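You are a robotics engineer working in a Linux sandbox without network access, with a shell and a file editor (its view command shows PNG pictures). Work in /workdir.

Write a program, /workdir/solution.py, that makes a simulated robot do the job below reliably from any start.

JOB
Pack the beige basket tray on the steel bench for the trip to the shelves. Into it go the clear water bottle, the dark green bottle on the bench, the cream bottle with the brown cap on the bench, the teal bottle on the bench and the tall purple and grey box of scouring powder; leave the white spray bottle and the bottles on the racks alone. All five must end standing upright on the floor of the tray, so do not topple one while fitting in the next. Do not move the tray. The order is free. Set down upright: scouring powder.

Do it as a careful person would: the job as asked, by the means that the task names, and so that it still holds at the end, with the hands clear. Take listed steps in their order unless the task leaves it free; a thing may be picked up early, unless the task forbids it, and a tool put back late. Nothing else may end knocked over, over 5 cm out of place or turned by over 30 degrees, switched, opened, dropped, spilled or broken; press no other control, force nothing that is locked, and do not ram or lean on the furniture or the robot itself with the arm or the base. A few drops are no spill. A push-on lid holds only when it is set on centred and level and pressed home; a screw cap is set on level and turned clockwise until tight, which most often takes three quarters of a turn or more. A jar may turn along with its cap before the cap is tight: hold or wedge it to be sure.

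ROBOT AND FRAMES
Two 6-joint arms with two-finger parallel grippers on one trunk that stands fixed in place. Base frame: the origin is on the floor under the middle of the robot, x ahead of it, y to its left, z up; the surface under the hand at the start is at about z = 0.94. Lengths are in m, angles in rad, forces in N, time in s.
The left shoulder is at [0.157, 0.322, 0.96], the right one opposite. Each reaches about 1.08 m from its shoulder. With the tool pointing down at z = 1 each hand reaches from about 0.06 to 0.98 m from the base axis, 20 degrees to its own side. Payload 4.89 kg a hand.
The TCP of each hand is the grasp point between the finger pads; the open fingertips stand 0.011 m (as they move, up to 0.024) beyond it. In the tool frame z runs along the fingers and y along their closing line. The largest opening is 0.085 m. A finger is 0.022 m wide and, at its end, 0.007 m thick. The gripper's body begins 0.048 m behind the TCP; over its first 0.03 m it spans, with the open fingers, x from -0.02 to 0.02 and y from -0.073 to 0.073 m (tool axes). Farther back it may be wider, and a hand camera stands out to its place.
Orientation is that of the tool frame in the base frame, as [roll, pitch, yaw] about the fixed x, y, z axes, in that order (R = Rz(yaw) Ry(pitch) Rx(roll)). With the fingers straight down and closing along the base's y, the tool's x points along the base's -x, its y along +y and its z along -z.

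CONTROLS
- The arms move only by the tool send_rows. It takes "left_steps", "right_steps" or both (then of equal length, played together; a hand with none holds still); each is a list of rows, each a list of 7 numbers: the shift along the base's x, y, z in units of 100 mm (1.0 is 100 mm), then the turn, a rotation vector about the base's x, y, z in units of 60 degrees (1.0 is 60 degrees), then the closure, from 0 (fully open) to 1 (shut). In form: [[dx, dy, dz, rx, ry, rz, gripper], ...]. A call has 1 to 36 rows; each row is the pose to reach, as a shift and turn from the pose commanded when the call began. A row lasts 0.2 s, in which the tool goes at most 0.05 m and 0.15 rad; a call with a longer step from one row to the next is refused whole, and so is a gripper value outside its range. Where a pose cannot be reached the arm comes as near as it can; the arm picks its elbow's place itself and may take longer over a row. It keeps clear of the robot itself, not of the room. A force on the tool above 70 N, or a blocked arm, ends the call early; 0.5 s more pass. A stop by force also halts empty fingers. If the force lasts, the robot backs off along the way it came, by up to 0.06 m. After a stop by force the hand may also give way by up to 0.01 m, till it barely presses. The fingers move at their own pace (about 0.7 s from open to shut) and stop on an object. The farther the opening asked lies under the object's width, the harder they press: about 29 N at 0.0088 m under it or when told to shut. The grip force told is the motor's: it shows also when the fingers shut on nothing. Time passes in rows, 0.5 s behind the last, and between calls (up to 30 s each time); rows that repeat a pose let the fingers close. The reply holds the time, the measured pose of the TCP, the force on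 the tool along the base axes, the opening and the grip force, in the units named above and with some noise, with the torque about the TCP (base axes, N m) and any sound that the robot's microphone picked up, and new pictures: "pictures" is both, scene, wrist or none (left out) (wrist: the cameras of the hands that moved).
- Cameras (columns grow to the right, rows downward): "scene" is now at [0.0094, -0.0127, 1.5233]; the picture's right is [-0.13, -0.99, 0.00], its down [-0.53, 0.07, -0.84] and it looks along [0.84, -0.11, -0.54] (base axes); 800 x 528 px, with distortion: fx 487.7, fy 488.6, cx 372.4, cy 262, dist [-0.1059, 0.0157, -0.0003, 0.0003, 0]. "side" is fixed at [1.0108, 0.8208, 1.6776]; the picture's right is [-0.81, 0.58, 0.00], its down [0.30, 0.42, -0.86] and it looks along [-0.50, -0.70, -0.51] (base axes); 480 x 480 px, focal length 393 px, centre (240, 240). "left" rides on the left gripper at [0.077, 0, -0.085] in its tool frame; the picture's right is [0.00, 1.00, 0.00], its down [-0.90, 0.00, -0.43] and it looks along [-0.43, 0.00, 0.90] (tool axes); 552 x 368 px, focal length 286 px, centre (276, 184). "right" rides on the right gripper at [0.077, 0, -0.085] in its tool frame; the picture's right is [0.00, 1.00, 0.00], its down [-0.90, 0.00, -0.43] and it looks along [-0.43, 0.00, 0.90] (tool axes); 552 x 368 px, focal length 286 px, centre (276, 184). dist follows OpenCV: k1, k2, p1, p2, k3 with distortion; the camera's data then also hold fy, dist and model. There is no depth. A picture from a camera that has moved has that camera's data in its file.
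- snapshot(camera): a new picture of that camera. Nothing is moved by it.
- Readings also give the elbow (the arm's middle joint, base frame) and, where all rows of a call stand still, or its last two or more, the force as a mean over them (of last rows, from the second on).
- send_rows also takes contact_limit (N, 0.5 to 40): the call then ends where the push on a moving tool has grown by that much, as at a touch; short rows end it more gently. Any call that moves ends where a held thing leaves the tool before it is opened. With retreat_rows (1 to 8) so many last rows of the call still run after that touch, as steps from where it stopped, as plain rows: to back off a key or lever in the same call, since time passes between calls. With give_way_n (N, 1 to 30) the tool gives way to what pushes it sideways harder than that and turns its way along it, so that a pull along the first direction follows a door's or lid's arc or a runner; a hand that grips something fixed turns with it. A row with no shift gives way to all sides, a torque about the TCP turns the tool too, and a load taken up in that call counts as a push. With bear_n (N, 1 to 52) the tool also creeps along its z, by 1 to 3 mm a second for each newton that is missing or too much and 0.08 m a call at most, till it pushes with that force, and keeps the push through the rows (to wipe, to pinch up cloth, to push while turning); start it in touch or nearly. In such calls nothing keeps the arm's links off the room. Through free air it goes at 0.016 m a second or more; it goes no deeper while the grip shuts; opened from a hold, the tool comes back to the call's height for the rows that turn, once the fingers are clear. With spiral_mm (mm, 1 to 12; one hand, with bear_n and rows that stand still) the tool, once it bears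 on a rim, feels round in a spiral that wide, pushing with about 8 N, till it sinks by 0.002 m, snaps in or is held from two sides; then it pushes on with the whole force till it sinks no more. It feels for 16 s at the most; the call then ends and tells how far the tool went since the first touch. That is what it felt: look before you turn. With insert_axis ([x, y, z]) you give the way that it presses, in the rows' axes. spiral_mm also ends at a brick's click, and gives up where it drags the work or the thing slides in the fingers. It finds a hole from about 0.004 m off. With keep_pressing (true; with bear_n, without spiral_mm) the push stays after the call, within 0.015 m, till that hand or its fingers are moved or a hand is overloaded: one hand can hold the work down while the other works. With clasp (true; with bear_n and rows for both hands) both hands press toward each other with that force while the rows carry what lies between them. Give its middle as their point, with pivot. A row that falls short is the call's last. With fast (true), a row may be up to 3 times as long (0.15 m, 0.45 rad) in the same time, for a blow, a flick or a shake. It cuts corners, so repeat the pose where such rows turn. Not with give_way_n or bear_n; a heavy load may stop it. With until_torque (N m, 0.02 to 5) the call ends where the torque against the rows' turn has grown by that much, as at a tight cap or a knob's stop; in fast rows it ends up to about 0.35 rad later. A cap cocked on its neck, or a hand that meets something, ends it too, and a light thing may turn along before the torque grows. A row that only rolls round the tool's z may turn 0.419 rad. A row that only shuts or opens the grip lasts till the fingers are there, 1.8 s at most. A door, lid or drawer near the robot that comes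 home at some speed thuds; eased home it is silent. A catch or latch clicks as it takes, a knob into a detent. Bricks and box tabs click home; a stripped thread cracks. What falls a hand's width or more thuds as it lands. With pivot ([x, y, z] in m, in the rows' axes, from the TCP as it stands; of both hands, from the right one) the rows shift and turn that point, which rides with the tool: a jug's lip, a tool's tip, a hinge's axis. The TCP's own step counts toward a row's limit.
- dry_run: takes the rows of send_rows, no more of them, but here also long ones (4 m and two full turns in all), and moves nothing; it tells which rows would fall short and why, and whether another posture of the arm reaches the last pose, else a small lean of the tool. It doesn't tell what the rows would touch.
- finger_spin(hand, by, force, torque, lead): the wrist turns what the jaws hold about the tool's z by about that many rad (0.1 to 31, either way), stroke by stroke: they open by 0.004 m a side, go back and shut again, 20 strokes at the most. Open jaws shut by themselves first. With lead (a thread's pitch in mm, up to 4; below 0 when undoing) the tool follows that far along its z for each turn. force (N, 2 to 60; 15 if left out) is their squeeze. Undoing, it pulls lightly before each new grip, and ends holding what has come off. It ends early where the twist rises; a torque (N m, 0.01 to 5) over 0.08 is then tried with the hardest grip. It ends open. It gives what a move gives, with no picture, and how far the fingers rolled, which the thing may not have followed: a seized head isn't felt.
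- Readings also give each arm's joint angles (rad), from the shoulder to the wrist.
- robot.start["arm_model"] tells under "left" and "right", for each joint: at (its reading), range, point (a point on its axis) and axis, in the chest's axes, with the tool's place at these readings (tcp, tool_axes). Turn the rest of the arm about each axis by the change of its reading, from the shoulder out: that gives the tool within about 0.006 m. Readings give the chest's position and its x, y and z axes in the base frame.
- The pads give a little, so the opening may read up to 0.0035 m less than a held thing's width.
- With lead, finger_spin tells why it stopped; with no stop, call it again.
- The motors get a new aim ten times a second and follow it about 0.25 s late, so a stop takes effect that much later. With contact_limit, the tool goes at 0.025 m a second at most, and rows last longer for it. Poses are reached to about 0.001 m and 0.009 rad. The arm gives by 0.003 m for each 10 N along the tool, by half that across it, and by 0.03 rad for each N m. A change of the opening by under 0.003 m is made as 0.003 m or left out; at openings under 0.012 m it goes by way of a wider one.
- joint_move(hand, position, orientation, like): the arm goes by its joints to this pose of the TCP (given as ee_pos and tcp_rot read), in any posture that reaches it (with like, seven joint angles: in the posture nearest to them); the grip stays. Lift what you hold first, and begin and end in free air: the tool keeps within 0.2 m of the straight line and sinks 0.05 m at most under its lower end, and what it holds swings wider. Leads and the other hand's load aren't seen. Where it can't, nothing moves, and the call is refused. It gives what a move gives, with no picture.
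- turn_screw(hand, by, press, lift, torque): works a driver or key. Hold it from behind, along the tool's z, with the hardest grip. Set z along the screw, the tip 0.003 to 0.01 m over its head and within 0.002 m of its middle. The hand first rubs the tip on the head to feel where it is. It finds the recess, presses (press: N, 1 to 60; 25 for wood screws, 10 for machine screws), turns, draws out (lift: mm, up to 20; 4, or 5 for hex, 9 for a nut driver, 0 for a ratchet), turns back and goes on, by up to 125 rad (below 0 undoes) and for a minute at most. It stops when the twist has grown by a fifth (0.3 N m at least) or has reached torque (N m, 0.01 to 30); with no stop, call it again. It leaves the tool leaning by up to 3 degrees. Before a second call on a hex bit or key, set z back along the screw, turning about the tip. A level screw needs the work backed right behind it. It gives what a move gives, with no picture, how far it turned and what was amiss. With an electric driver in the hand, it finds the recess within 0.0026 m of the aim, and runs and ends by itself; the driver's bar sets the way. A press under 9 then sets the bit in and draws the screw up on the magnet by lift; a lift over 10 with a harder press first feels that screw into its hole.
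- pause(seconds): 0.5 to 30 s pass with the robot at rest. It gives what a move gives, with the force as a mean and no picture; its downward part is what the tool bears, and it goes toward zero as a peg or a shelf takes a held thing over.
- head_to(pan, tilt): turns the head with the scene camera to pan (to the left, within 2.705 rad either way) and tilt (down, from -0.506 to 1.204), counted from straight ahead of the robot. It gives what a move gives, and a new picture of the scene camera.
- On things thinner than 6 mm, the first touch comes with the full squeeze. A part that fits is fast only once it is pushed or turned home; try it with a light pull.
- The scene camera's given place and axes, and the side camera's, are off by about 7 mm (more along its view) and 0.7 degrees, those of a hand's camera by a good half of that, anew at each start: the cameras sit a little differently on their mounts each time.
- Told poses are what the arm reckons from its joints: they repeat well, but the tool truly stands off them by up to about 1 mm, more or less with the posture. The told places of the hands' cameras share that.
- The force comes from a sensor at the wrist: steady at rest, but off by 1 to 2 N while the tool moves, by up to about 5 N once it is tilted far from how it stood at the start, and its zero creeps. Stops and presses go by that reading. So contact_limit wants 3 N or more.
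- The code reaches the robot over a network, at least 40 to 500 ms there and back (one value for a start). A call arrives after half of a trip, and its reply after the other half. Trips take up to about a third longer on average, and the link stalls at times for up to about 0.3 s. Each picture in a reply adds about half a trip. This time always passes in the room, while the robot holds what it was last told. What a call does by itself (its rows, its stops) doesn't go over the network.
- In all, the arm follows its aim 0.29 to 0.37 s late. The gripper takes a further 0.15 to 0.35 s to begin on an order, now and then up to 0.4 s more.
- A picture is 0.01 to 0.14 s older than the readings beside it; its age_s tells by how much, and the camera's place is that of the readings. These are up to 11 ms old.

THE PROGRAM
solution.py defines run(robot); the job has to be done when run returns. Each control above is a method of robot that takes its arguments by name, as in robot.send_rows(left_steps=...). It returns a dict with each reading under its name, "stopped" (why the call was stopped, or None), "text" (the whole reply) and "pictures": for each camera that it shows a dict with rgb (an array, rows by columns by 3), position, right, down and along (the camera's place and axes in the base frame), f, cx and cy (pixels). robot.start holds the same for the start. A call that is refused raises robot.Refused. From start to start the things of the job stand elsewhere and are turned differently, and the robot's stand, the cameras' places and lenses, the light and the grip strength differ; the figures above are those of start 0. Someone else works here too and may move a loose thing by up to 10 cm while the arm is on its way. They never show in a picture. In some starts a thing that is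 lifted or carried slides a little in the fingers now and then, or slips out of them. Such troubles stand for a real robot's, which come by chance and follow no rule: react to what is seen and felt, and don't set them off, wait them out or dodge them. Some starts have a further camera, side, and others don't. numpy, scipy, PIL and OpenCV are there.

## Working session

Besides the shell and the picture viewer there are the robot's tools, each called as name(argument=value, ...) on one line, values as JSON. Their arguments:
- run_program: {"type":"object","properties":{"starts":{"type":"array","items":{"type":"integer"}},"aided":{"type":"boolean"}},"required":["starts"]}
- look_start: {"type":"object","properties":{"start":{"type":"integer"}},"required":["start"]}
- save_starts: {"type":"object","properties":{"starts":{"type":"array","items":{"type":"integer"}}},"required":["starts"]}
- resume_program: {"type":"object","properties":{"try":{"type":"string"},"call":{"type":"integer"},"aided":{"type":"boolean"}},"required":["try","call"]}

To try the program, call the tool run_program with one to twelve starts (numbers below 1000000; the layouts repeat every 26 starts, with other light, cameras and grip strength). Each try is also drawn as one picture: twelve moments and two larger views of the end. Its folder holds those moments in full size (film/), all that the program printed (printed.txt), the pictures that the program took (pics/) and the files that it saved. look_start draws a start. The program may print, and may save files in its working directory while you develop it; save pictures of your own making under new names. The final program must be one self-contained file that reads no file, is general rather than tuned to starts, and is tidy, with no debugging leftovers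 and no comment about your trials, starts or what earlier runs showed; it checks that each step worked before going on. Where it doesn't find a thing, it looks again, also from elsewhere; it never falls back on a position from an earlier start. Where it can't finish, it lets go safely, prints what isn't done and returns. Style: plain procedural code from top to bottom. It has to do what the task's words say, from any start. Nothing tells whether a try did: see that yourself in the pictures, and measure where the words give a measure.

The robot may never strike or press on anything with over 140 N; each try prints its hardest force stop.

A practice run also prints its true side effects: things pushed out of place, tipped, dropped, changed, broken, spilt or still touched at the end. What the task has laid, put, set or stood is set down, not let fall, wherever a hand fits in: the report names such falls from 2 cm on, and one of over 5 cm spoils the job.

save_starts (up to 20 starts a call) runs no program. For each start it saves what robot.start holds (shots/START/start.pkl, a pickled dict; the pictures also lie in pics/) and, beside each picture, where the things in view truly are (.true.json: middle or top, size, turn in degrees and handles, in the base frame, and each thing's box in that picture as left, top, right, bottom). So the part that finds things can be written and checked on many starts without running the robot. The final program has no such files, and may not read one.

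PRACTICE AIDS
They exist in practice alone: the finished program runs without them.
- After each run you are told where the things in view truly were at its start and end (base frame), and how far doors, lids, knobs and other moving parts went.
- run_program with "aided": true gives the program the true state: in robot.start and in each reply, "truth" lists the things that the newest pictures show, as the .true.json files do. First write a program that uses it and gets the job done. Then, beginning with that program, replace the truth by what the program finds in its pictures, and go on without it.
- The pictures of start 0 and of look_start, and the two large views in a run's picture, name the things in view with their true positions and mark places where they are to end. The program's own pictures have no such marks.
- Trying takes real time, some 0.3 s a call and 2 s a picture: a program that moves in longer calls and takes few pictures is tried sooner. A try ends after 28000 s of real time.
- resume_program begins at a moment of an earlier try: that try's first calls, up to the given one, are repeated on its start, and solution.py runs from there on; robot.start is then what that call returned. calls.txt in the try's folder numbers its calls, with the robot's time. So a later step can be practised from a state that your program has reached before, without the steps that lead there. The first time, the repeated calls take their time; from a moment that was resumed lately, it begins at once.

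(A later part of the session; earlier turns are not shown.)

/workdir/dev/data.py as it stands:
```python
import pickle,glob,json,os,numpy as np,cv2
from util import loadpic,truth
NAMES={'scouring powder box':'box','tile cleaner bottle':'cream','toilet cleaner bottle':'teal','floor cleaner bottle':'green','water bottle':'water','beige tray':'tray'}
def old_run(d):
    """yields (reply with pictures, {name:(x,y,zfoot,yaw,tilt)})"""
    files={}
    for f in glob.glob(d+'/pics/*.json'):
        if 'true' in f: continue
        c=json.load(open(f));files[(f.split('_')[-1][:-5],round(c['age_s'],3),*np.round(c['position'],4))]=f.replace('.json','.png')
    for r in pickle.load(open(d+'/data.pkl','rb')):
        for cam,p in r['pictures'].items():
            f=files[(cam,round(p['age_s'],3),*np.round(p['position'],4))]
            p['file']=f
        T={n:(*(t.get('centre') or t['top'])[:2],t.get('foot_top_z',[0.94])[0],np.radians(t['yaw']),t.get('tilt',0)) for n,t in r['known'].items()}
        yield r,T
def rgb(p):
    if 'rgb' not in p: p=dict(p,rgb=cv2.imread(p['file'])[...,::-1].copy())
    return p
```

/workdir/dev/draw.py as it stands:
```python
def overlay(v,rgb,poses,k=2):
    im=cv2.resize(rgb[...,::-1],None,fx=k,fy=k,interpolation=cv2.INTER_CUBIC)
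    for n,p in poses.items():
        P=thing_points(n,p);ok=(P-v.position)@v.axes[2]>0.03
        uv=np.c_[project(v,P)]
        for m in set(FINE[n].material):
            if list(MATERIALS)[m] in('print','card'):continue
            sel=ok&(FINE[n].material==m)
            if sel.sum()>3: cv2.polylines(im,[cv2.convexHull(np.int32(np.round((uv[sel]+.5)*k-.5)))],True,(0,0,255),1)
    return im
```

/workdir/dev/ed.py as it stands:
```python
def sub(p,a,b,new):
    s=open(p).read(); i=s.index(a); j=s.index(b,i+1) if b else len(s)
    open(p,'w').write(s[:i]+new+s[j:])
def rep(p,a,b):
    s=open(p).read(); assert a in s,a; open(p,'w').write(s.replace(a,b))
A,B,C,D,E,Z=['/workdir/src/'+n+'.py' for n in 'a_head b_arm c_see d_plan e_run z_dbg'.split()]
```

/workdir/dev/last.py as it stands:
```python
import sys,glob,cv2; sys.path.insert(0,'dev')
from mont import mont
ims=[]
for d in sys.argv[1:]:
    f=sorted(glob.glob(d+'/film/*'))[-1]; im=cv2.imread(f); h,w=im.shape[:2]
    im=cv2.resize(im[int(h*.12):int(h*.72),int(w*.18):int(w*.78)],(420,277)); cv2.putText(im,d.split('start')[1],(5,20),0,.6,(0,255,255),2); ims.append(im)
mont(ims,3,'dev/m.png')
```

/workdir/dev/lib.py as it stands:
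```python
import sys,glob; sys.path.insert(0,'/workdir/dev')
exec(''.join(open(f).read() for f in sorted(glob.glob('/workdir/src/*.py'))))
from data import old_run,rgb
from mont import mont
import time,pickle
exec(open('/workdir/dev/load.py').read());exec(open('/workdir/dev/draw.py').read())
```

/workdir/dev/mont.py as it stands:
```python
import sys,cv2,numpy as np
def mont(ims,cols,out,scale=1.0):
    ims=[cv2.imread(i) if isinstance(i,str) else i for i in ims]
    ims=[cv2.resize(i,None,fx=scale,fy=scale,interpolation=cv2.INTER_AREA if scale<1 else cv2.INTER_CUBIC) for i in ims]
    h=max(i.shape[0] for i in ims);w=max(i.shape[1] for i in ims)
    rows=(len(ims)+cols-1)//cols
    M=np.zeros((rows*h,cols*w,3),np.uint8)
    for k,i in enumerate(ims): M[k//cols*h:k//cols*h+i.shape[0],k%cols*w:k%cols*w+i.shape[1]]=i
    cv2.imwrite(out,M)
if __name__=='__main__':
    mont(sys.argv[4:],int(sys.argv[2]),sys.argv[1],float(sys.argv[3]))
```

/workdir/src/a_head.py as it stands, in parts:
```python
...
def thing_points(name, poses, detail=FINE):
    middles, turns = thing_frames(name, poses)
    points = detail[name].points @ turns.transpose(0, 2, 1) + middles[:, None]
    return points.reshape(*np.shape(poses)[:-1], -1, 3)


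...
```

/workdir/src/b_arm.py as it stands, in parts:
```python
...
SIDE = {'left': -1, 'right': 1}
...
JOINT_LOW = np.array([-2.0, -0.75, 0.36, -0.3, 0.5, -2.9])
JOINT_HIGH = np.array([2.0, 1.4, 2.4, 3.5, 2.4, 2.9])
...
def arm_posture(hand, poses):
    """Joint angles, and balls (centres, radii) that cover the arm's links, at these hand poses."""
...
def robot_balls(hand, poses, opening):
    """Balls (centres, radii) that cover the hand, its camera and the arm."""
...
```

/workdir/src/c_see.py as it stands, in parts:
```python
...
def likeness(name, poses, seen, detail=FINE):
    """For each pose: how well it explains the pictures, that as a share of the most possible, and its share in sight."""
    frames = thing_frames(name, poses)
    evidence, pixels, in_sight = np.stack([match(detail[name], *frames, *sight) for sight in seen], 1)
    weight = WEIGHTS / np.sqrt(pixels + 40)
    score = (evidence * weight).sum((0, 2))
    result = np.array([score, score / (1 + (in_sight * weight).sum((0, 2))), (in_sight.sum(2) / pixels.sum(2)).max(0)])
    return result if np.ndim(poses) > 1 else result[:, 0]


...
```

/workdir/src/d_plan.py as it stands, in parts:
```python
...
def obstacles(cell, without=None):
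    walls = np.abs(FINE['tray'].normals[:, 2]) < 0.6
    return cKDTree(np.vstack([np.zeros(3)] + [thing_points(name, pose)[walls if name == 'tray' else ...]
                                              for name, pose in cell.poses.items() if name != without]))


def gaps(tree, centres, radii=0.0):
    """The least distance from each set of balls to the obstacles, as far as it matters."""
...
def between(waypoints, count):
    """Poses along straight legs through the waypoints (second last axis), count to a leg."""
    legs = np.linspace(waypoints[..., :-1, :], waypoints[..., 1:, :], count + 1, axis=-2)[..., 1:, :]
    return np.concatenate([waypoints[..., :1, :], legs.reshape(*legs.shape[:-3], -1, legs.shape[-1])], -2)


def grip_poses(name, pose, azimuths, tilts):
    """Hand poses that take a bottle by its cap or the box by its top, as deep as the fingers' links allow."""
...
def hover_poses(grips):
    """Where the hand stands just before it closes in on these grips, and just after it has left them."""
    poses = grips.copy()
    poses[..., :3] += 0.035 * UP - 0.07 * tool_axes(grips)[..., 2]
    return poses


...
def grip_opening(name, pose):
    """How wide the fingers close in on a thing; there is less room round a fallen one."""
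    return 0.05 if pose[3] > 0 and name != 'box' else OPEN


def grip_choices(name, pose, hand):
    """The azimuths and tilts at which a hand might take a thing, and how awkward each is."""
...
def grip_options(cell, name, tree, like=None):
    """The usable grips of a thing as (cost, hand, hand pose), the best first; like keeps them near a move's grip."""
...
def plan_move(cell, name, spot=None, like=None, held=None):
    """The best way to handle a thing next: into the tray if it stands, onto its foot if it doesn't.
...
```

```bash
cd /workdir; for d in runs/025_*; do echo == $d; grep -E "^MOVE box|handled box|FOUND|MOVED|LOST|left the tool" $d/log.txt | tail -n +3| cut -c1-120 | tr -s ' '; done
```

```text
== runs/025_start200
 FOUND box [0.682 0.208 6.015 1.586 6.033 0. ]
MOVE box left c2.6 [ 0.672 0.21 0.997 -0.25 0. ] [0.752 0.278 8.515 1.586 8.533 0. ] 0.0
 handled box True
MOVE box left c15.5 [ 0.707 0.333 0.981 2.25 -1.08 ] [0.717 0.416 8.065 0. 8.083 0. ] 0.51
 handled box True
MOVE box left c3.2 [ 0.787 0.422 1.107 -0.23 0. ] [0.543 0.034 6.334 0. 7.643 0.003] 0.0
 handled box True
== runs/025_start213
 FOUND box [0.881 0.235 1.752 0. 0. 0. ]
MOVE box left c4.2 [0.879 0.234 1.119 0.181 0.4 ] [0.623 0.174 0.18 0. 0. 0.003] 0.4
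 handled box True
== runs/025_start216
 MOVED water [ 0.606 0.177 0.444 1.565 -0.46 0. ]
 FOUND box [0.584 0.27 5.881 1.574 5.88 0. ]
== runs/025_start217
 FOUND box [0.743 0.24 1.969 1.592 5.118 0. ]
MOVE box left c2.0 [0.74 0.25 0.998 1.976 0. ] [ 0.813 0.24 -0.531 1.592 2.618 0. ] 0.0
 handled box True
MOVE box left c6.5 [ 0.75 0.277 0.982 -0.524 0.96 ] [ 0.77 0.265 -1.881 0. 1.268 0. ] -0.63
 handled box True
MOVE box left c1.9 [ 0.774 0.264 1.111 -0.31 0.1 ] [ 0.605 -0.076 -2.806 0. 1.252 0.003] 0.1
 handled box True
== runs/025_start219
 FOUND box [0.626 0.366 5.767 1.583 5.764 0. ]
MOVE box left c2.4 [ 0.688 0.33 0.987 -0.519 -0.48 ] [0.565 0.401 6.667 0. 6.664 0. ] 1.1
 handled box True
MOVE box left c1.7 [0.566 0.405 1.107 0.544 0. ] [0.592 0.008 6.343 0. 6.656 0.003] 0.0
 handled box True
== runs/025_start221
 FOUND box [0.763 0.227 2.751 1.595 5.878 0. ]
MOVE box left c2.4 [ 0.754 0.231 0.998 -0.405 0. ] [0.763 0.297 5.251 1.595 8.378 0. ] 0.0
 handled box True
MOVE box left c4.9 [ 0.726 0.362 0.985 -1.047 0.72 ] [0.818 0.202 3.901 0. 7.028 0. ] -0.88
 MOVED box [0.819 0.305 2.115 1.56 2.104 0. ]
 MOVED box [0.864 0.316 2.11 1.554 2.105 0. ]
MOVE box left c7.8 [ 0.826 0.378 0.984 2.105 -0.96 ] [0.807 0.294 1.21 0. 1.205 0. ] 0.59
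 handled box True
MOVE box left c3.2 [ 0.803 0.294 1.111 -0.373 0.1 ] [0.525 0.05 1.282 0. 1.189 0.003] 0.1
 handled box True
```

```bash
cd /workdir; grep -A52 "^MOVE box left c4.9" runs/025_start221/log.txt | grep -vE "shown|locate" | cut -c1-170 | sed 's/err tray.*| box/err box/' | head -24
```

```text
MOVE box left c4.9 [ 0.726  0.362  0.985 -1.047  0.72 ] [0.818 0.202 3.901 0.    7.028 0.   ] -0.88
    t=181.4 left n=16 [0.703 0.402 1.073] [ 0  0  0 -3 -4] w=0.0851 F=[1.7, 0.3, -0.1] 
  look ['left', 'scene'] tray q0.82/0.89 cream q0.62/1.00 teal q0.68/1.00 green q0.76/1.00 water q0.72/1.00 box q-0.30/1.00
   MOVED box [0.819 0.305 2.115 1.56  2.104 0.   ]
   err box -7,6,4 lean 89/90
    t=190.9 left n=16 [0.399 0.5   1.42 ] [-1  0  0 -1  2] w=0.0851 F=[0.5, 0.2, 0.0] 
  look ['scene', 'left', 'right'] tray q0.76/0.89 cream q0.55/1.00 teal q0.76/1.00 green q0.77/1.00 water q0.74/1.00 box q0.01/1.00
   MOVED box [0.864 0.316 2.11  1.554 2.105 0.   ]
   err box -0,9,3 lean 89/90
MOVE box left c7.8 [ 0.826  0.378  0.984  2.105 -0.96 ] [0.807 0.294 1.21  0.    1.205 0.   ] 0.59
    t=206.4 left n=32 [0.798 0.429 1.06 ] [0 1 0 1 2] w=0.0851 F=[1.3, 0.5, 0.0] 
  look ['left', 'scene'] tray q0.83/0.89 cream q0.60/1.00 teal q0.78/1.00 green q0.78/1.00 water q0.72/1.00 box q0.83/1.00
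   refit box [ -3.  -0.  -9. -35. -16.   0.]
   err box -4,8,2 lean 87/90
    t=210.6 left n=3 [0.796 0.428 1.065] [ 0  0  0  3 -4] w=0.0851 F=[1.2, 0.6, 0.0] 
  look ['left', 'scene'] tray q0.81/0.89 cream q0.60/1.00 teal q0.78/1.00 green q0.79/1.00 water q0.72/1.00 box q0.82/1.00
   refit box [ 0. -0. -4. -2. -0.  0.]
   err box -4,8,2 lean 87/90
    t=214.7 left n=3 [0.797 0.427 1.066] [ 1 -1  0  2  2] w=0.0851 F=[1.8, 0.4, -0.5] 
    t=219.6 left n=21 [0.824 0.378 0.99 ] [ 0  0  0 -5 -2] w=0.0851 F=[0.7, 0.0, -0.1] 
  at grip [ 0 0.92423373 ]
    t=221.9 left n=0 [0.824 0.379 0.99 ]  w=0.0752 F=[3.1, -0.9, 0.0] 
    t=226.9 left n=21 [0.828 0.344 1.114] [ 0  0  0 -2  0] w=0.0752 F=[-0.1, 0.3, -8.1] 
    t=231.9 left n=21 [0.802 0.291 1.126] [ 0  0  1  6 -7] w=0.0752 F=[-0.5, -0.7, -2.7] 
```

```bash
cd /workdir; export OMP_NUM_THREADS=1 OPENBLAS_NUM_THREADS=1; python3 - <<'E'
exec(open('dev/ed.py').read())
rep(C,"""    result = np.array([score, score / (1 + (in_sight * weight).sum((0, 2))), (in_sight.sum(2) / pixels.sum(2)).max(0)])
""","""    share = (in_sight.sum(2) / (pixels.sum(2) + 0.01)).max(0)
    result = np.array([score, score / (1 + (in_sight * weight).sum((0, 2))), share])
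""")
E
cat > dev/t_why2.py <<'E'
exec(open('dev/lib.py').read())
for r in pickle.load(open(sys.argv[1]+'/data.pkl','rb')):
    if 'cell' in r and sum(p[3]>0 for p in r['cell']['poses'].values())>=int(sys.argv[2]): break
cell=SimpleNamespace(poses=r['cell']['poses'],failures=[],placed=set())
for n,pose in cell.poses.items():
    if pose[3]==0: continue
    tree=obstacles(cell,n);print(n,pose.round(2),'gap',gaps(tree,thing_points(n,pose)).round(3),len(grip_options(cell,n,tree)),plan_move(cell,n).cost)
    for hand in SIDE:
        az,ti,c=grip_choices(n,pose,hand);g=grip_poses(n,pose,az,ti);out=[]
        for k in np.where(np.isfinite(c))[0]:
            P=between(np.stack([hover_poses(g[k:k+1]),g[k:k+1]],1),4)
            j=arm_posture(hand,P)[0];ce,ra=robot_balls(hand,P,grip_opening(n,pose))
            if not ((j<JOINT_LOW)|(j>JOINT_HIGH)).any(): out.append(f'{g[k,3]:.1f}/{g[k,4]:.1f}:{1000*gaps(tree,ce,ra).min():.0f}')
        print('  ',hand,' '.join(out))
E
python3 dev/t_why2.py runs/025_start216 2; python3 dev/last.py runs/025_start216
```

```text
water [ 0.61  0.18  0.44  1.57 -0.46  0.  ] gap 0.002 0 inf
   left -0.5/-0.4:-4 -0.5/-0.2:-4 -0.5/-0.1:-3 -0.5/-0.0:-3 -0.5/0.1:-4 -0.5/0.2:-4 -0.5/0.4:-5 -0.5/0.5:-5 -0.5/0.6:-5 -0.5/0.7:-5 2.7/-0.5:-5 2.7/-0.4:-5 2.7/-0.2:-4
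   right -0.5/0.1:-4 -0.5/0.2:-4 -0.5/0.4:-5 -0.5/0.5:-5 -0.5/0.6:-5 -0.5/0.7:-5 2.7/-0.7:-5 2.7/-0.6:-5 2.7/-0.5:-5 2.7/-0.4:-5 2.7/-0.2:-4 2.7/-0.1:-4
box [0.58 0.27 5.88 1.57 5.88 0.  ] gap 0.002 0 inf
   left -0.4/-0.6:-5 -0.4/-0.5:-5
   right 
```

View /workdir/dev/m.png

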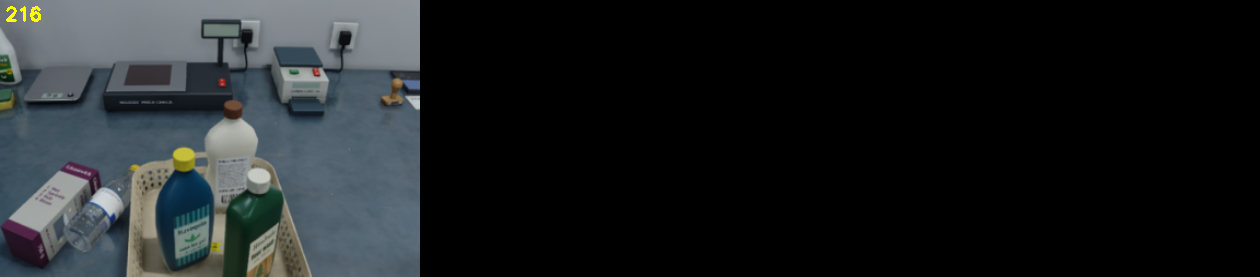

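```bash
cd /workdir && cat build.sh && wc -l src/*.py && cat src/a_head.py src/b_arm.py
```

```text
#!/bin/bash
cd /workdir
if [ "$1" = final ]; then cat src/[a-e]_*.py | grep -v '#DBG' > solution.py; else cat src/*.py $1 > solution.py; fi
python3 -m py_compile solution.py && wc -l solution.py
  167 src/a_head.py
   75 src/b_arm.py
  331 src/c_see.py
  359 src/d_plan.py
  274 src/e_run.py
   34 src/z_dbg.py
 1240 total
"""Stands four bottles and a box upright in the tray on the bench.

The pose of a thing is (x, y, yaw, lean, heading, rise): where its middle is, how it is turned, how far
its axis leans and toward where, and how far its lowest point is above the bench.
The pose of a hand is (x, y, z, azimuth, tilt): its closing line stays level, and the fingers point
tilt away from straight down, toward the azimuth.
"""
from itertools import product
from types import SimpleNamespace

import cv2
import numpy as np
from scipy.optimize import least_squares, minimize
from scipy.spatial import cKDTree
from scipy.spatial.transform import Rotation

UP = np.array([0.0, 0.0, 1.0])
BENCH = 0.94
MIDDLE = 0.11
TRAY_FLOOR = np.array([0.147, 0.117])
FLOOR_RISE = 0.003
THINGS = ('cream', 'box', 'teal', 'green', 'water')
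RANDOM = np.random.default_rng(1)

# Outlines in mm: how square the cross-section is, then (height, half length, half width) from foot to top.
CAP = [(206, 13, 13), (206, 16, 16), (225, 16, 16)]
OUTLINES = {
    'box': (60, [(0, 37.5, 37.5), (200, 37.5, 37.5)]),
    'cream': (2.8, [(0, 47, 23), (8, 53, 25.5), (32, 55.5, 27), (97, 41.5, 25), (155, 50, 26.5), (176, 42, 24),
                    (195, 18, 16), (200, 14, 13)] + CAP),
    'teal': (2.8, [(0, 39, 20.5), (6, 42, 22), (50, 47, 24.5), (90, 49.5, 25.5), (130, 48.5, 25), (153, 43.5, 23),
                   (168, 34, 20.5), (183, 23.5, 17), (198, 14.5, 13.5)] + CAP),
    'green': (4.5, [(0, 41, 21), (6, 43.5, 23), (168, 43.5, 23), (185, 39, 22), (194, 22, 16), (199, 14, 13.5)] + CAP),
    'water': (2, [(0, 26, 26), (10, 32, 32), (133, 32, 32), (183, 15.5, 15.5), (186, 13, 13), (197, 13, 13),
                  (197, 15.5, 15.5), (216, 15.5, 15.5)]),
    'tray': (9, [(0, 160, 129), (60, 177, 147)]),
}

# Colours as (warmth, tint, lightness) in log units, counted from the bench's: mean and spread.
COLOURS = {
    'bench': ((-0.03, 0.0, -0.05), (0.1, 0.03, 0.25)),
    'dark': ((0.15, 0.02, -1.1), (0.2, 0.08, 0.35)),
    'blue': ((-0.9, 0.12, -0.1), (0.3, 0.08, 0.4)),
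    'pale': ((0.29, 0.015, 0.35), (0.07, 0.025, 0.28)),
    'beige': ((0.46, -0.02, 0.15), (0.06, 0.03, 0.42)),
    'brown': ((0.92, 0.11, -0.55), (0.17, 0.05, 0.3)),
    'purple': ((0.37, 0.5, -0.55), (0.13, 0.15, 0.45)),
    'teal': ((-0.88, -0.24, -0.78), (0.27, 0.1, 0.3)),
    'green': ((-0.15, -0.44, -1.05), (0.16, 0.13, 0.35)),
    'glossy teal': ((-0.5, -0.17, -0.4), (0.18, 0.06, 0.25)),
    'glossy green': ((-0.06, -0.22, -0.5), (0.12, 0.07, 0.25)),
    'yellow': ((1.55, -0.5, 0.1), (0.35, 0.16, 0.3)),
}
# A material's weight, and how much each colour speaks for it; colours that are not named count -1.
MATERIALS = {
    'tray': (1, {'beige': 1, 'yellow': 1, 'pale': -0.2, 'dark': -0.5}),
    'cream': (0.8, {'pale': 1, 'beige': -0.1, 'brown': 0}),
    'white': (0.8, {'pale': 1, 'beige': -0.3}),
    'label': (0.7, {'pale': 1, 'blue': 1, 'beige': -0.5, 'bench': -0.7}),
    'print': (0.25, {'pale': 1, 'beige': 0.5, 'brown': 0.5, 'dark': 0, 'green': 1, 'teal': 1, 'glossy green': 1,
                     'glossy teal': 1}),
    'clear': (0.2, {'pale': 1, 'bench': 0.3, 'beige': 0.3, 'dark': 0, 'blue': 0, 'yellow': 0}),
    'card': (0.8, {'pale': 1, 'beige': -0.3, 'purple': -0.5}),
    'band': (1, {'purple': 1, 'pale': 0.5}),
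    'purple': (1.5, {'purple': 1}),
    'brown': (2.5, {'brown': 1}),
    'yellow': (2.5, {'yellow': 1}),
    'teal': (1, {'teal': 1, 'glossy teal': 1, 'glossy green': 0, 'yellow': 0}),
    'green': (1, {'green': 1, 'glossy green': 1, 'pale': -0.7}),
}
TOP_MATERIAL = {'box': 'purple', 'cream': 'brown', 'teal': 'yellow', 'green': 'white', 'water': 'yellow', 'tray': 'tray'}
WEIGHTS = np.float32([weight for weight, _ in MATERIALS.values()])


# ---------------------------------------------------------------- shapes

def materials(name, points):
    """The material of each point (mm) on a thing's surface."""
    x, _, z = np.abs(points.T)
    if name == 'tray':
        return np.full(len(z), 'tray')
    if name == 'box':
        return np.select([(z > 199.9) | (z < 0.1), (z > 167) | (z < 20)], ['purple', 'band'], 'card')
    if name == 'water':
        return np.select([z >= 197, (z > 62) & (z < 112)], ['yellow', 'label'], 'clear')
    return np.select([z >= 206, (x < 32.5) & (z > 18) & (z < 134)], [TOP_MATERIAL[name], 'print'], name)


def surface(name, count):
    """Points spread over a thing's surface, about its middle, with normal, area and material."""
    power, outline = OUTLINES[name]
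    outline = np.array([(0, 0.01, 0.01)] + outline + [(outline[-1][0], 0.01, 0.01)])
    run = np.r_[0, np.cumsum(np.linalg.norm(np.diff(outline[:, :2], axis=0), axis=1))]
    z, a, b = (np.interp(np.linspace(0, run[-1], 400), run, column)[:, None] for column in outline.T)
    angle = np.linspace(0, 2 * np.pi, 361)
    power = np.where((z > 196) & (name != 'box'), 2, power)
    radius = (np.abs(np.cos(angle)) ** power + np.abs(np.sin(angle)) ** power) ** (-1 / power)
    grid = np.stack([a * radius * np.cos(angle), b * radius * np.sin(angle), z + 0 * radius], -1)
    if name == 'tray':
        grid[..., 2] *= 1 + 0.27 * np.clip((80 - np.abs(grid[..., 1])) / 30, 0, 1)  # the handles
    points = (grid[1:, 1:] + grid[:-1, :-1]).reshape(-1, 3) / 2
    normals = np.cross(grid[:-1, 1:] - grid[1:, :-1], grid[1:, 1:] - grid[:-1, :-1]).reshape(-1, 3) / 2
    area = np.linalg.norm(normals, axis=1)
    weight = area * np.where(points[:, 2] > 196, 1 if name == 'box' else 4, 1)
    jitter = np.arange(count) * 0.618034 % 1
    pick = np.searchsorted(np.cumsum(weight) / weight.sum(), (np.arange(count) + jitter) / count)
    return SimpleNamespace(
        points=np.float32(points[pick] / 1000 - MIDDLE * UP), normals=np.float32(normals[pick] / area[pick, None]),
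        area=np.float32(area[pick] / weight[pick] * weight.sum() / count / 1e6),
        material=np.array([list(MATERIALS).index(m) for m in materials(name, points[pick])]))


def top_part(name, shape):
    """The cap of a bottle or the head of the box, in the one colour that tells it from other pale things."""
    part = shape.points[:, 2] + MIDDLE > {'box': 0.17, 'water': 0.197, 'tray': 0}.get(name, 0.206)
    return SimpleNamespace(points=shape.points[part], normals=shape.normals[part], area=shape.area[part],
                           material=np.full(part.sum(), list(MATERIALS).index(TOP_MATERIAL[name])))


def pieces(name, shape):
    """Overlapping groups of a thing's points, each nearly convex: rings from foot to top, or stretches of the tray's wall."""
    order, count = np.arange(len(shape.points)), 6
    if name == 'tray':
        order, count = np.argsort(np.arctan2(shape.points[:, 1], shape.points[:, 0])), 30
        order = order[np.abs(shape.normals[order, 2]) < 0.6]
        order = np.r_[order, order[:len(order) // count]]
    groups = np.array_split(order, 3 * count + 1)
    return [np.concatenate(groups[k:k + 4]) for k in range(0, 3 * count, 3)]


COARSE = {name: surface(name, 300) for name in OUTLINES}
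MEDIUM = {name: surface(name, 1500) for name in OUTLINES}
FINE = {name: surface(name, 4000) for name in OUTLINES}
PIECES = {name: pieces(name, shape) for name, shape in FINE.items()}
TOPS = {name: top_part(name, shape) for name, shape in FINE.items()}


def wrap(angle, period=2 * np.pi):
    return (angle + period / 2) % period - period / 2


def combinations(*values):
    """Every combination of the given values, one to a row."""
    return np.stack(np.meshgrid(*values, indexing='ij'), -1).reshape(-1, len(values)).astype(float)


def thing_frames(name, poses):
    """Middles and rotation matrices of a thing at these poses."""
    x, y, yaw, lean, heading, rise = np.reshape(poses, (-1, 6)).T
    turns = Rotation.from_rotvec(np.c_[-np.sin(heading), np.cos(heading), 0 * lean] * lean[:, None])
    turns = (turns * Rotation.from_rotvec(yaw[:, None] * UP)).as_matrix()
    return np.c_[x, y, BENCH + rise - (turns[:, 2] @ COARSE[name].points.T).min(1)], turns


def thing_points(name, poses, detail=FINE):
    middles, turns = thing_frames(name, poses)
    points = detail[name].points @ turns.transpose(0, 2, 1) + middles[:, None]
    return points.reshape(*np.shape(poses)[:-1], -1, 3)


def tray_margin(tray, points):
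    """How far a set of points stays inside the flat part of the tray's floor, seen from above."""
    axes = np.array([[np.cos(tray[2]), -np.sin(tray[2])], [np.sin(tray[2]), np.cos(tray[2])]])
    beyond = np.abs((points[..., :2] - tray[:2]) @ axes) - TRAY_FLOOR + 0.03
    return (0.03 - np.linalg.norm(np.maximum(beyond, 0), axis=-1) - np.minimum(beyond.max(-1), 0)).min(-1)


# ---------------------------------------------------------------- arms

SIDE = {'left': -1, 'right': 1}
ARM_BASE = np.array([0.06, -0.42, 0.96])
BASES = ARM_BASE[:2] * [(1, side) for side in SIDE.values()]
UPPER_ARM, FOREARM, WRIST_1, WRIST_2, WRIST_3 = 0.425, 0.392, 0.134, 0.1, 0.242
JOINT_LOW = np.array([-2.0, -0.75, 0.36, -0.3, 0.5, -2.9])
JOINT_HIGH = np.array([2.0, 1.4, 2.4, 3.5, 2.4, 2.9])
OPEN = 0.085


def tool_axes(poses):
    """The tool's x, y and z, as columns, at these hand poses."""
    azimuth, tilt = poses[..., 3], poses[..., 4]
    ahead = np.stack([np.cos(azimuth), np.sin(azimuth), 0 * tilt], -1)
    along = np.sin(tilt)[..., None] * ahead - np.cos(tilt)[..., None] * UP
    across = np.cross(UP, ahead)
    return np.stack([np.cross(across, along), across, along], -1)


def arm_posture(hand, poses):
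    """Joint angles, and balls (centres, radii) that cover the arm's links, at these hand poses."""
    mirror = np.array([1, SIDE[hand], 1])
    axes = tool_axes(poses)
    x, z = axes[..., 0] * mirror, axes[..., 2] * mirror
    wrist = poses[..., :3] * mirror - ARM_BASE - WRIST_3 * z
    swing = np.arctan2(wrist[..., 1], wrist[..., 0])
    swing -= np.arcsin(np.minimum(WRIST_1 / np.hypot(wrist[..., 0], wrist[..., 1]), 1))
    out = np.stack([np.cos(swing), np.sin(swing), 0 * swing], -1)
    side = np.cross(UP, out)
    pitch = np.arctan2(-(z * out).sum(-1), -z[..., 2])
    link = np.cos(pitch)[..., None] * out - np.sin(pitch)[..., None] * UP
    knuckle = wrist - WRIST_2 * link
    reach, height = (knuckle * out).sum(-1), knuckle[..., 2]
    bend = np.arccos(np.clip((reach ** 2 + height ** 2 - UPPER_ARM ** 2 - FOREARM ** 2) / (2 * UPPER_ARM * FOREARM), -1, 1))
    lift = np.arctan2(reach, height) - np.arctan2(FOREARM * np.sin(bend), UPPER_ARM + FOREARM * np.cos(bend))
    joints = np.stack([swing, lift, bend, lift + bend - pitch, np.arccos(np.clip((z * side).sum(-1), -1, 1)),
                       np.arctan2((np.cross(x, link) * z).sum(-1), -(link * x).sum(-1))], -1)
    elbow = UPPER_ARM * (np.sin(lift)[..., None] * out + np.cos(lift)[..., None] * UP)
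    forearm_end = knuckle - WRIST_1 * side
    links = [(0.5 * elbow + 0.138 * side, elbow + 0.138 * side, 4, 0.06), (elbow + 0.17 * side, elbow, 4, 0.066),
             (elbow, forearm_end, 10, 0.048), (forearm_end - 0.025 * side, knuckle, 4, 0.048),
             (knuckle - 0.025 * link, wrist, 4, 0.048), (wrist - 0.025 * z, wrist + 0.125 * z, 5, 0.048)]
    centres = np.concatenate([np.linspace(a, b, count, axis=-2) for a, b, count, _ in links], -2)
    return joints, (centres + ARM_BASE) * mirror, np.concatenate([[radius] * count for _, _, count, radius in links])


def outward(hand, places):
    """The azimuth from the arm's base to these places."""
    return np.arctan2(places[..., 1] - ARM_BASE[1] * SIDE[hand], places[..., 0] - ARM_BASE[0])


def fingertip(opening):
    """How far the fingertips stand beyond the TCP."""
    return np.interp(opening, (0.03, 0.06, OPEN), (0.0237, 0.0195, 0.011))


def robot_balls(hand, poses, opening):
    """Balls (centres, radii) that cover the hand, its camera and the arm."""
    tip, half = fingertip(opening), opening / 2
    finger = [(x, half + 0.006, tip - back, 0.007) for x in (-0.005, 0.005) for back in (0.006, 0.018, 0.03)]
    finger += [(0, half + 0.014, tip - 0.046, 0.016), (0, 0.034 + 0.47 * half, -0.063, 0.021), (0, 0.025, -0.072, 0.023)]
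    body = [(0.08, 0, -0.095, 0.022), (0.05, 0, -0.11, 0.018), (-0.05, 0, -0.1, 0.033), (0, 0, -0.1, 0.042)]
    balls = np.vstack([finger, np.multiply(finger, (1, -1, 1, 1)), body])
    centres = poses[..., None, :3] + balls[:, :3] @ np.swapaxes(tool_axes(poses), -1, -2)
    _, arm_centres, arm_radii = arm_posture(hand, poses)
    return np.concatenate([centres, arm_centres], -2), np.r_[balls[:, 3], arm_radii]


def measured_pose(reply, hand):
    place, axes = np.array(reply[hand + '_ee_pos']), Rotation.from_euler('xyz', reply[hand + '_tcp_rot']).as_matrix()
    azimuth = outward(hand, place) + wrap(np.arctan2(-axes[0, 1], axes[1, 1]) - outward(hand, place))
    return np.r_[place, azimuth, np.arctan2(-axes[2, 0], -axes[2, 2])]
```

```bash
cd /workdir && cat src/c_see.py
```

```text
# ---------------------------------------------------------------- seeing

GOOD_MATCH = 0.3


def to_pixels(view, points):
    """Columns and rows of points given in the camera's axes."""
    depth = np.maximum(points[..., 2], 0.01)
    x, y = points[..., 0] / depth, points[..., 1] / depth
    square = np.minimum(x * x + y * y, 2)
    gain = 1 + square * (view.dist[0] + square * view.dist[1])
    return view.cx + view.fx * gain * x, view.cy + view.fy * gain * y


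def project(view, points):
    return to_pixels(view, (points - view.position) @ view.axes.T)


def sample(image, columns, rows):
    return cv2.remap(image, np.float32(np.atleast_2d(columns)), np.float32(np.atleast_2d(rows)), cv2.INTER_LINEAR)


def shifted(view, error):
    """The view with its camera shifted and turned, in its own axes."""
    return SimpleNamespace(**{**vars(view), 'position': view.position + error[:3] @ view.axes,
                              'axes': Rotation.from_rotvec(error[3:]).as_matrix().T @ view.axes})


def climb(score, start, spread, rounds=9, count=80):
    """The best parameters near start, by sampling around the best so far, and their score."""
    free = np.asarray(spread) > 0
    best = np.array(start, float)
    middle, cover = best[free], np.diag(np.asarray(spread)[free] ** 2)
    for _ in range(rounds):
        tries = np.tile(best, (count, 1))
        tries[1, free] = middle
        tries[2:, free] = middle + RANDOM.standard_normal((count - 2, free.sum())) @ np.linalg.cholesky(cover).T
        scores = score(tries)
        order = np.argsort(-scores)
        best, leaders = tries[order[0]], tries[order[:count // 7]][:, free]
        cover = 0.15 * cover + 0.85 * (leaders - middle).T @ (leaders - middle) / len(leaders)
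        middle = leaders.mean(0)
    return best, scores.max()


def raw_view(picture):
    logs = np.log(cv2.GaussianBlur(np.float32(picture['rgb']), (0, 0), 0.6) + 10)
    red, green, blue = logs.transpose(2, 0, 1)
    return SimpleNamespace(
        position=np.array(picture['position']), axes=np.array([picture[k] for k in ('right', 'down', 'along')]),
        fx=picture['f'], fy=picture.get('fy', picture['f']), cx=picture['cx'], cy=picture['cy'],
        dist=[float(k) for k in picture.get('dist', (0, 0))], size=red.shape,
        colours=np.stack([red - blue, (red + blue) / 2 - green, logs.mean(-1)], -1))


def bench_colour(view):
    """The commonest colour where the bench is."""
    spots = combinations(np.arange(0.4, 1.0, 0.01), np.arange(-0.6, 0.6, 0.01), BENCH)
    colours = sample(view.colours, *project(view, spots))[0]
    colours = colours[colours[:, 2] > 3.7]
    middle = np.median(colours[colours[:, 0] < np.percentile(colours[:, 0], 70)], axis=0)
    return np.median(colours[(np.abs(colours - middle) < (0.15, 0.06, 0.4)).all(1)], axis=0)


def mount_error(hand, replies):
    """How far a hand's camera sits off its told place, from the outlines of the two dark, open pads."""
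    corners = np.array([(-0.011, -0.0265), (-0.011, 0.011), (0.011, 0.011), (0.011, -0.0265)])
    edge = np.vstack([np.linspace(a, b, 32)[4:-4] for a, b in zip(corners, corners[1:])])
    normals = np.repeat([(-1, 0), (0, 1), (1, 0)], 24, axis=0)
    pads = np.array([[np.insert(edge + normals * step, 1, side * OPEN / 2, axis=1) for side in (-1, 1)]
                     for step in (0.0012, -0.0012)]).reshape(-1, 3)
    seen = []
    for reply in replies:
        view = raw_view(reply['pictures'][hand])
        points = Rotation.from_euler('xyz', reply[hand + '_tcp_rot']).apply(pads) + reply[hand + '_ee_pos']
        seen.append((view, view.colours[..., 2].copy(), (points - view.position) @ view.axes.T))

    def score(shifts):
        outside, inside = np.split(np.array([sample(lightness, *to_pixels(view, points - shifts[:, None]))
                                             for view, lightness, points in seen]), 2, axis=2)
        return np.tanh((outside - inside) * 1.2).mean((0, 2))

    shifts = combinations(*[np.arange(-15, 16) * 0.001] * 3)
    scores = np.concatenate([score(part) for part in np.array_split(shifts, 60)])
    peaks = [climb(score, shifts[k], [0.0006] * 3) for k in np.argsort(-scores)[:15]]
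    return np.r_[max(peaks, key=lambda peak: peak[1])[0], 0, 0, 0]


def paint(image, view, points, value):
    """Fills the outline of these points in an image."""
    points = points[(points - view.position) @ view.axes[2] > 0.02]
    if len(points):
        cv2.fillConvexPoly(image, cv2.convexHull(np.int32(np.round(np.c_[project(view, points)]))), float(value))


def open_depths(view, camera, reply):
    """How far each pixel sees: far, or nothing where the robot's own arms and fingers cover it."""
    depths = np.full(view.size, 9, np.float32)
    depths[0] = depths[-1] = 0
    for hand in SIDE:
        pose, opening = measured_pose(reply, hand), reply[hand + '_width']
        if hand == camera:
            tip, half = fingertip(opening), opening / 2
            pad = np.vstack([combinations((-0.011, 0.011), (half, half + 0.009), tip),
                             combinations((-0.012, 0.014), (half, half + 0.024), tip - 0.045)])
            link = combinations((-0.018, 0.018), (half - 0.003, half + 0.03, 0.09), (tip - 0.047, -0.065))
            for part in (pad, link, pad * (1, -1, 1), link * (1, -1, 1)):
                paint(depths, view, part @ tool_axes(pose).T + pose[:3], 0)
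            continue
        centres, radii = robot_balls(hand, pose, opening)
        centres = (centres - view.position) @ view.axes.T
        for column, row, depth, radius in zip(*to_pixels(view, centres), centres[:, 2], radii):
            if depth > radius:
                cv2.circle(depths, (int(column), int(row)), int(1.25 * view.fx * (radius + 0.003) / depth), 0, -1)
    return depths


def evidence_maps(view, bench):
    """For each material a map of how much each pixel speaks for it, all in one tall image."""
    odds = []
    for mean, spread in COLOURS.values():
        scaled = cv2.transform(view.colours, np.c_[np.eye(3), -(bench + mean)] / np.array(spread)[:, None])
        odds.append((1 + cv2.transform(scaled * scaled, np.ones((1, 3)) / 8)) ** -5.5 / np.prod(spread) ** 0.5)
    odds = np.float32(odds) / (np.float32(odds).sum(0) + 0.002)
    votes = np.float32([[votes.get(colour, -1) for colour in COLOURS] for _, votes in MATERIALS.values()])
    return cv2.GaussianBlur(np.vstack(np.tensordot(votes + 0.3, odds, 1) - 0.3), (0, 0), 0.7)


def make_views(cell, reply):
    """The reply's pictures, with their cameras' errors taken out, ready for matching."""
    views = []
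    for camera, picture in reply['pictures'].items():
        if camera in cell.errors:
            view = shifted(raw_view(picture), cell.errors[camera])
            view.camera, view.depths = camera, open_depths(view, camera, reply)
            view.evidence = evidence_maps(view, cell.bench[camera])
            views.append(view)
    return views


def sights(cell, name, views, slack=0, apart=False):
    """The views, each with its evidence and with how far each pixel sees before it meets another thing.

    With slack, a colour counts that many pixels beyond where it shows. With apart, what shows
    where another thing stands never counts, even in front of it."""
    points = {other: thing_points(other, pose) for other, pose in cell.poses.items() if other != name}
    parts = [(other, points[other][piece]) for other in points for piece in PIECES[other]]
    result = []
    for view in views:
        depths = np.full(view.size, 9, np.float32)
        ranges = [0 if other != 'tray' and (apart or name == 'tray') else (part.mean(0) - view.position) @ view.axes[2]
                  for other, part in parts]
        for k in np.argsort(ranges)[::-1]:
            paint(depths, view, parts[k][1], ranges[k])
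        maps = view.evidence
        if slack:
            maps = cv2.GaussianBlur(cv2.dilate(maps, np.ones((2 * slack + 1,) * 2)), (0, 0), 0.5 + slack / 2)
        result.append((view, maps, cv2.erode(np.minimum(depths, view.depths), np.ones((5, 5)))))
    return result


def match(shape, middles, turns, view, maps, depths):
    """For each placing of a shape and each material: the evidence under it, its pixels, and those in sight."""
    turns = np.float32(view.axes @ turns).transpose(0, 2, 1)
    points = shape.points @ turns + np.float32((middles - view.position) @ view.axes.T)[:, None]
    facing = np.maximum(-np.einsum('kij,kij->ki', shape.normals @ turns, points), 0)
    pixels = facing * shape.area * view.fx ** 2 / np.maximum(points[..., 2], 0.05) ** 3
    columns, rows = to_pixels(view, points)
    in_sight = pixels * (sample(depths, columns, rows) > np.maximum(points[..., 2], 0.02))
    evidence = sample(maps, columns, rows + np.float32(shape.material * view.size[0]))
    return np.array([evidence * in_sight, pixels, in_sight]) @ np.eye(len(MATERIALS), dtype=np.float32)[shape.material]


def likeness(name, poses, seen, detail=FINE):
    """For each pose: how well it explains the pictures, that as a share of the most possible, and its share in sight."""
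    frames = thing_frames(name, poses)
    evidence, pixels, in_sight = np.stack([match(detail[name], *frames, *sight) for sight in seen], 1)
    weight = WEIGHTS / np.sqrt(pixels + 40)
    score = (evidence * weight).sum((0, 2))
    share = (in_sight.sum(2) / (pixels.sum(2) + 0.01)).max(0)
    result = np.array([score, score / (1 + (in_sight * weight).sum((0, 2))), share])
    return result if np.ndim(poses) > 1 else result[:, 0]


def fit(name, pose, seen, spread, detail=FINE):
    """The pose near this one whose outline fits the pictures best; spread is in m and rad.

    A fallen box is also tried end for end, as only the widths of its bands tell its top from its foot."""
    def score(poses):
        frames = thing_frames(name, poses)
        return sum(match(detail[name], *frames, *sight)[0] @ WEIGHTS for sight in seen)

    shift, turn = spread
    tip = turn / 3 * (pose[3] > 0)
    spread = [shift, shift, turn * {'tray': 0.15, 'water': 0}.get(name, 1), tip, tip, 0]
    best, best_score = climb(score, pose, spread)
    if name == 'box' and best[3] > 0.8:
        _, _, yaw, lean, heading, rise = best
        x, y = best[:2] + (0.2 - 2 * MIDDLE) * np.sin(lean) * np.array([np.cos(heading), np.sin(heading)])
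        other, other_score = climb(score, (x, y, 2 * heading - yaw, np.pi - lean, heading + np.pi, rise), spread)
        if other_score > 1.02 * best_score:
            return other
    return best


def is_shown(name, pose, seen):
    """Whether the pictures show the thing at this pose, its top included."""
    _, quality, share = likeness(name, pose, seen)
    _, top_qualities, top_shares = np.transpose([likeness(name, pose, [sight], TOPS) for sight in seen])
    top_shown = ((top_qualities + 1) / 2 * top_shares).max()
    log(f'    shown {name} q{quality:.2f}/{share:.2f} top {top_shown:.2f}')  #DBG
    return quality > GOOD_MATCH and share > 0.25 and top_shown > (0.15 if name == 'box' else 0.3)


def search(cell, name, views, fallen, around=None):
    """The likeliest poses of a thing, among the upright or the fallen ones, around a place or anywhere."""
    xs, ys = np.arange(0.3, 1.04 if fallen else 1.16, 0.018), np.arange(-0.8, 0.8, 0.018)
    yaws = {'water': [0], 'box': [0, 0.8], 'tray': np.arange(8) * np.pi / 8}.get(name, np.arange(4) * np.pi / 4)
    if fallen:
        poses = combinations(xs[::2], ys[::2], [0] if name in ('box', 'water') else [0, np.pi / 2],
                             (0.3, 0.7, 1.15, np.pi / 2, 1.9), np.arange(16) * np.pi / 8, 0)
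        poses[:, 2] += poses[:, 4]
    else:
        poses = combinations(xs, ys, yaws, 0, 0, 0)
    if around is not None:
        poses = poses[np.linalg.norm(poses[:, :2] - around[:2], axis=1) < 0.3]
    seen = sights(cell, name, views, slack=2, apart=True)
    scores = np.concatenate([likeness(name, part, seen, COARSE)[0] for part in np.array_split(poses, len(poses) // 300 + 1)])
    found = []
    for _ in range(min(len(poses), 10 if fallen else 3)):
        pose = poses[scores.argmax()]
        near = np.linalg.norm(poses[:, :2] - pose[:2], axis=1) < 0.06
        scores[near & (np.abs(wrap(poses[:, 4] - pose[4])) < 0.5) & (poses[:, 3] == pose[3])] = -np.inf
        spread = [0.012, 0.012, 0.25, 0.15 * fallen, 0.15 * fallen, 0]
        found.append(climb(lambda tries: likeness(name, tries, seen, COARSE)[0], pose, spread, 6))
    return [pose for pose, _ in sorted(found, key=lambda pair: -pair[1])]


def can_rest(cell, name, pose):
    """Whether a thing could stay as it is: one that leans only a little needs something to lean on."""
    return pose[3] == 0 or pose[3] > 0.45 or pose[3] > 0.1 and gaps(obstacles(cell, name), thing_points(name, pose)) < 0.008


def locate(cell, name, views, around=None):
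    """Where a thing is, standing or fallen, and how well that explains the pictures; None if it isn't seen.

    What looked like it in the same place beside all the known things in the first views is something else."""
    best, best_merit, best_score = None, 0, 0
    seen, seen_first = sights(cell, name, views), sights(cell.first, None, cell.first.views, slack=2, apart=True)
    for fallen in (False,) if name == 'tray' else (False, True):
        to_beat = max(1.3 * best_merit, 8) if fallen else 0
        for pose in search(cell, name, views, fallen, around)[:3]:
            pose = fit(name, pose, seen, (0.005, 0.15), MEDIUM)
            score, quality, _ = likeness(name, pose, seen)
            log('   locate', name, fallen, np.round(pose, 3), f'{score:.0f}')  #DBG
            if score * quality > max(to_beat, best_merit) and is_shown(name, pose, seen) and can_rest(cell, name, pose):
                if name == 'tray' or name not in cell.first.poses or not is_shown(name, pose, seen_first):
                    best, best_merit, best_score = pose, score * quality, score
    return best, best_score


def update(cell, views, focus=None):
    """Checks each thing against new views and refines the one in focus; tells whether something has changed."""
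    changed = False
    names = [name for name in cell.poses if name != cell.held]
    matches = {name: likeness(name, cell.poses[name], sights(cell, name, views)) for name in names}
    log('  look', [v.camera for v in views], ' '.join(f'{n} q{m[1]:.2f}/{m[2]:.2f}' for n, m in matches.items()))  #DBG
    for name in sorted(names, key=lambda name: matches[name][1]):
        pose = cell.poses[name]
        seen = sights(cell, name, views)
        score, quality, share = likeness(name, pose, seen)
        if share < 0.3:
            continue
        near = fit(name, pose, seen, (0.005, 0.12)) if name == focus else fit(name, pose, seen, (0.005, 0), MEDIUM)
        shift = np.linalg.norm(near[:2] - pose[:2])
        is_off = name == focus or shift > 0.012 and likeness(name, near, seen)[0] > 1.15 * score
        if is_off and shift < (0.03 if pose[3] else 0.018) and is_shown(name, near, seen):
            log('   refit' if name == focus else '   NUDGED', name, np.round((near - pose) * 1000))  #DBG
            cell.poses[name] = near
            changed |= abs(near[4] - pose[4]) > 1
            cell.lost.discard(name)
        elif is_off or quality < GOOD_MATCH:
            found, found_score = locate(cell, name, views, pose)
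            if found is not None and found_score > 1.15 * score:
                log('   MOVED', name, np.round(found, 3))  #DBG
                cell.poses[name], changed = found, True
            elif name == focus or quality < 0.15:
                log('   LOST', name)  #DBG
                cell.lost.add(name)
                changed |= name == focus
        else:
            cell.lost.discard(name)
    check(cell)  #DBG
    return changed


def camera_error(camera, values):
    """Six free values as a camera's error; a hand's camera only turns about the pads, which it is set by."""
    if camera == 'scene':
        return values * (0.005, 0.005, 0.009, 0.01, 0.01, 0.01)
    turn = values[3:] * 0.006
    return np.r_[np.cross((0, 0.035, 0.105), turn), turn]


def calibrate(cell, views):
    """Corrects the cameras and the things' places so that all the views agree."""
    cameras, names, marks = list(cell.errors), list(cell.poses), []
    for view in views:
        for name, pose in cell.poses.items():
            seen = sights(cell, name, [view])
            if likeness(name, pose, seen)[2] > 0.6:
                own = fit(name, pose, seen, (0.007, 0), MEDIUM)
                if likeness(name, own, seen)[1] > GOOD_MATCH:
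                    height = {'water': 0.2, 'tray': 0.04}.get(name, 0.14) + BENCH
                    marks.append((view, names.index(name), height, np.ravel(project(view, np.r_[own[:2], height]))))
    places = np.array([cell.poses[name][:2] for name in names])

    def misfit(values):
        errors = dict(zip(cameras, map(camera_error, cameras, values[:18].reshape(3, 6))))
        moved = places + values[18:].reshape(-1, 2) * 0.03
        return np.concatenate([np.ravel(project(shifted(view, errors[view.camera]), np.r_[moved[k], height])) - pixel
                               for view, k, height, pixel in marks] + [0.6 * values])

    values = least_squares(misfit, np.zeros(18 + places.size), loss='soft_l1', f_scale=0.7).x
    for camera, part in zip(cameras, values[:18].reshape(3, 6)):
        cell.errors[camera] = cell.errors[camera] + camera_error(camera, part)
        for view in views:
            if view.camera == camera:
                vars(view).update(vars(shifted(view, camera_error(camera, part))))
    for name, step in zip(names, values[18:].reshape(-1, 2)):
        cell.poses[name][:2] += step * 0.03
```

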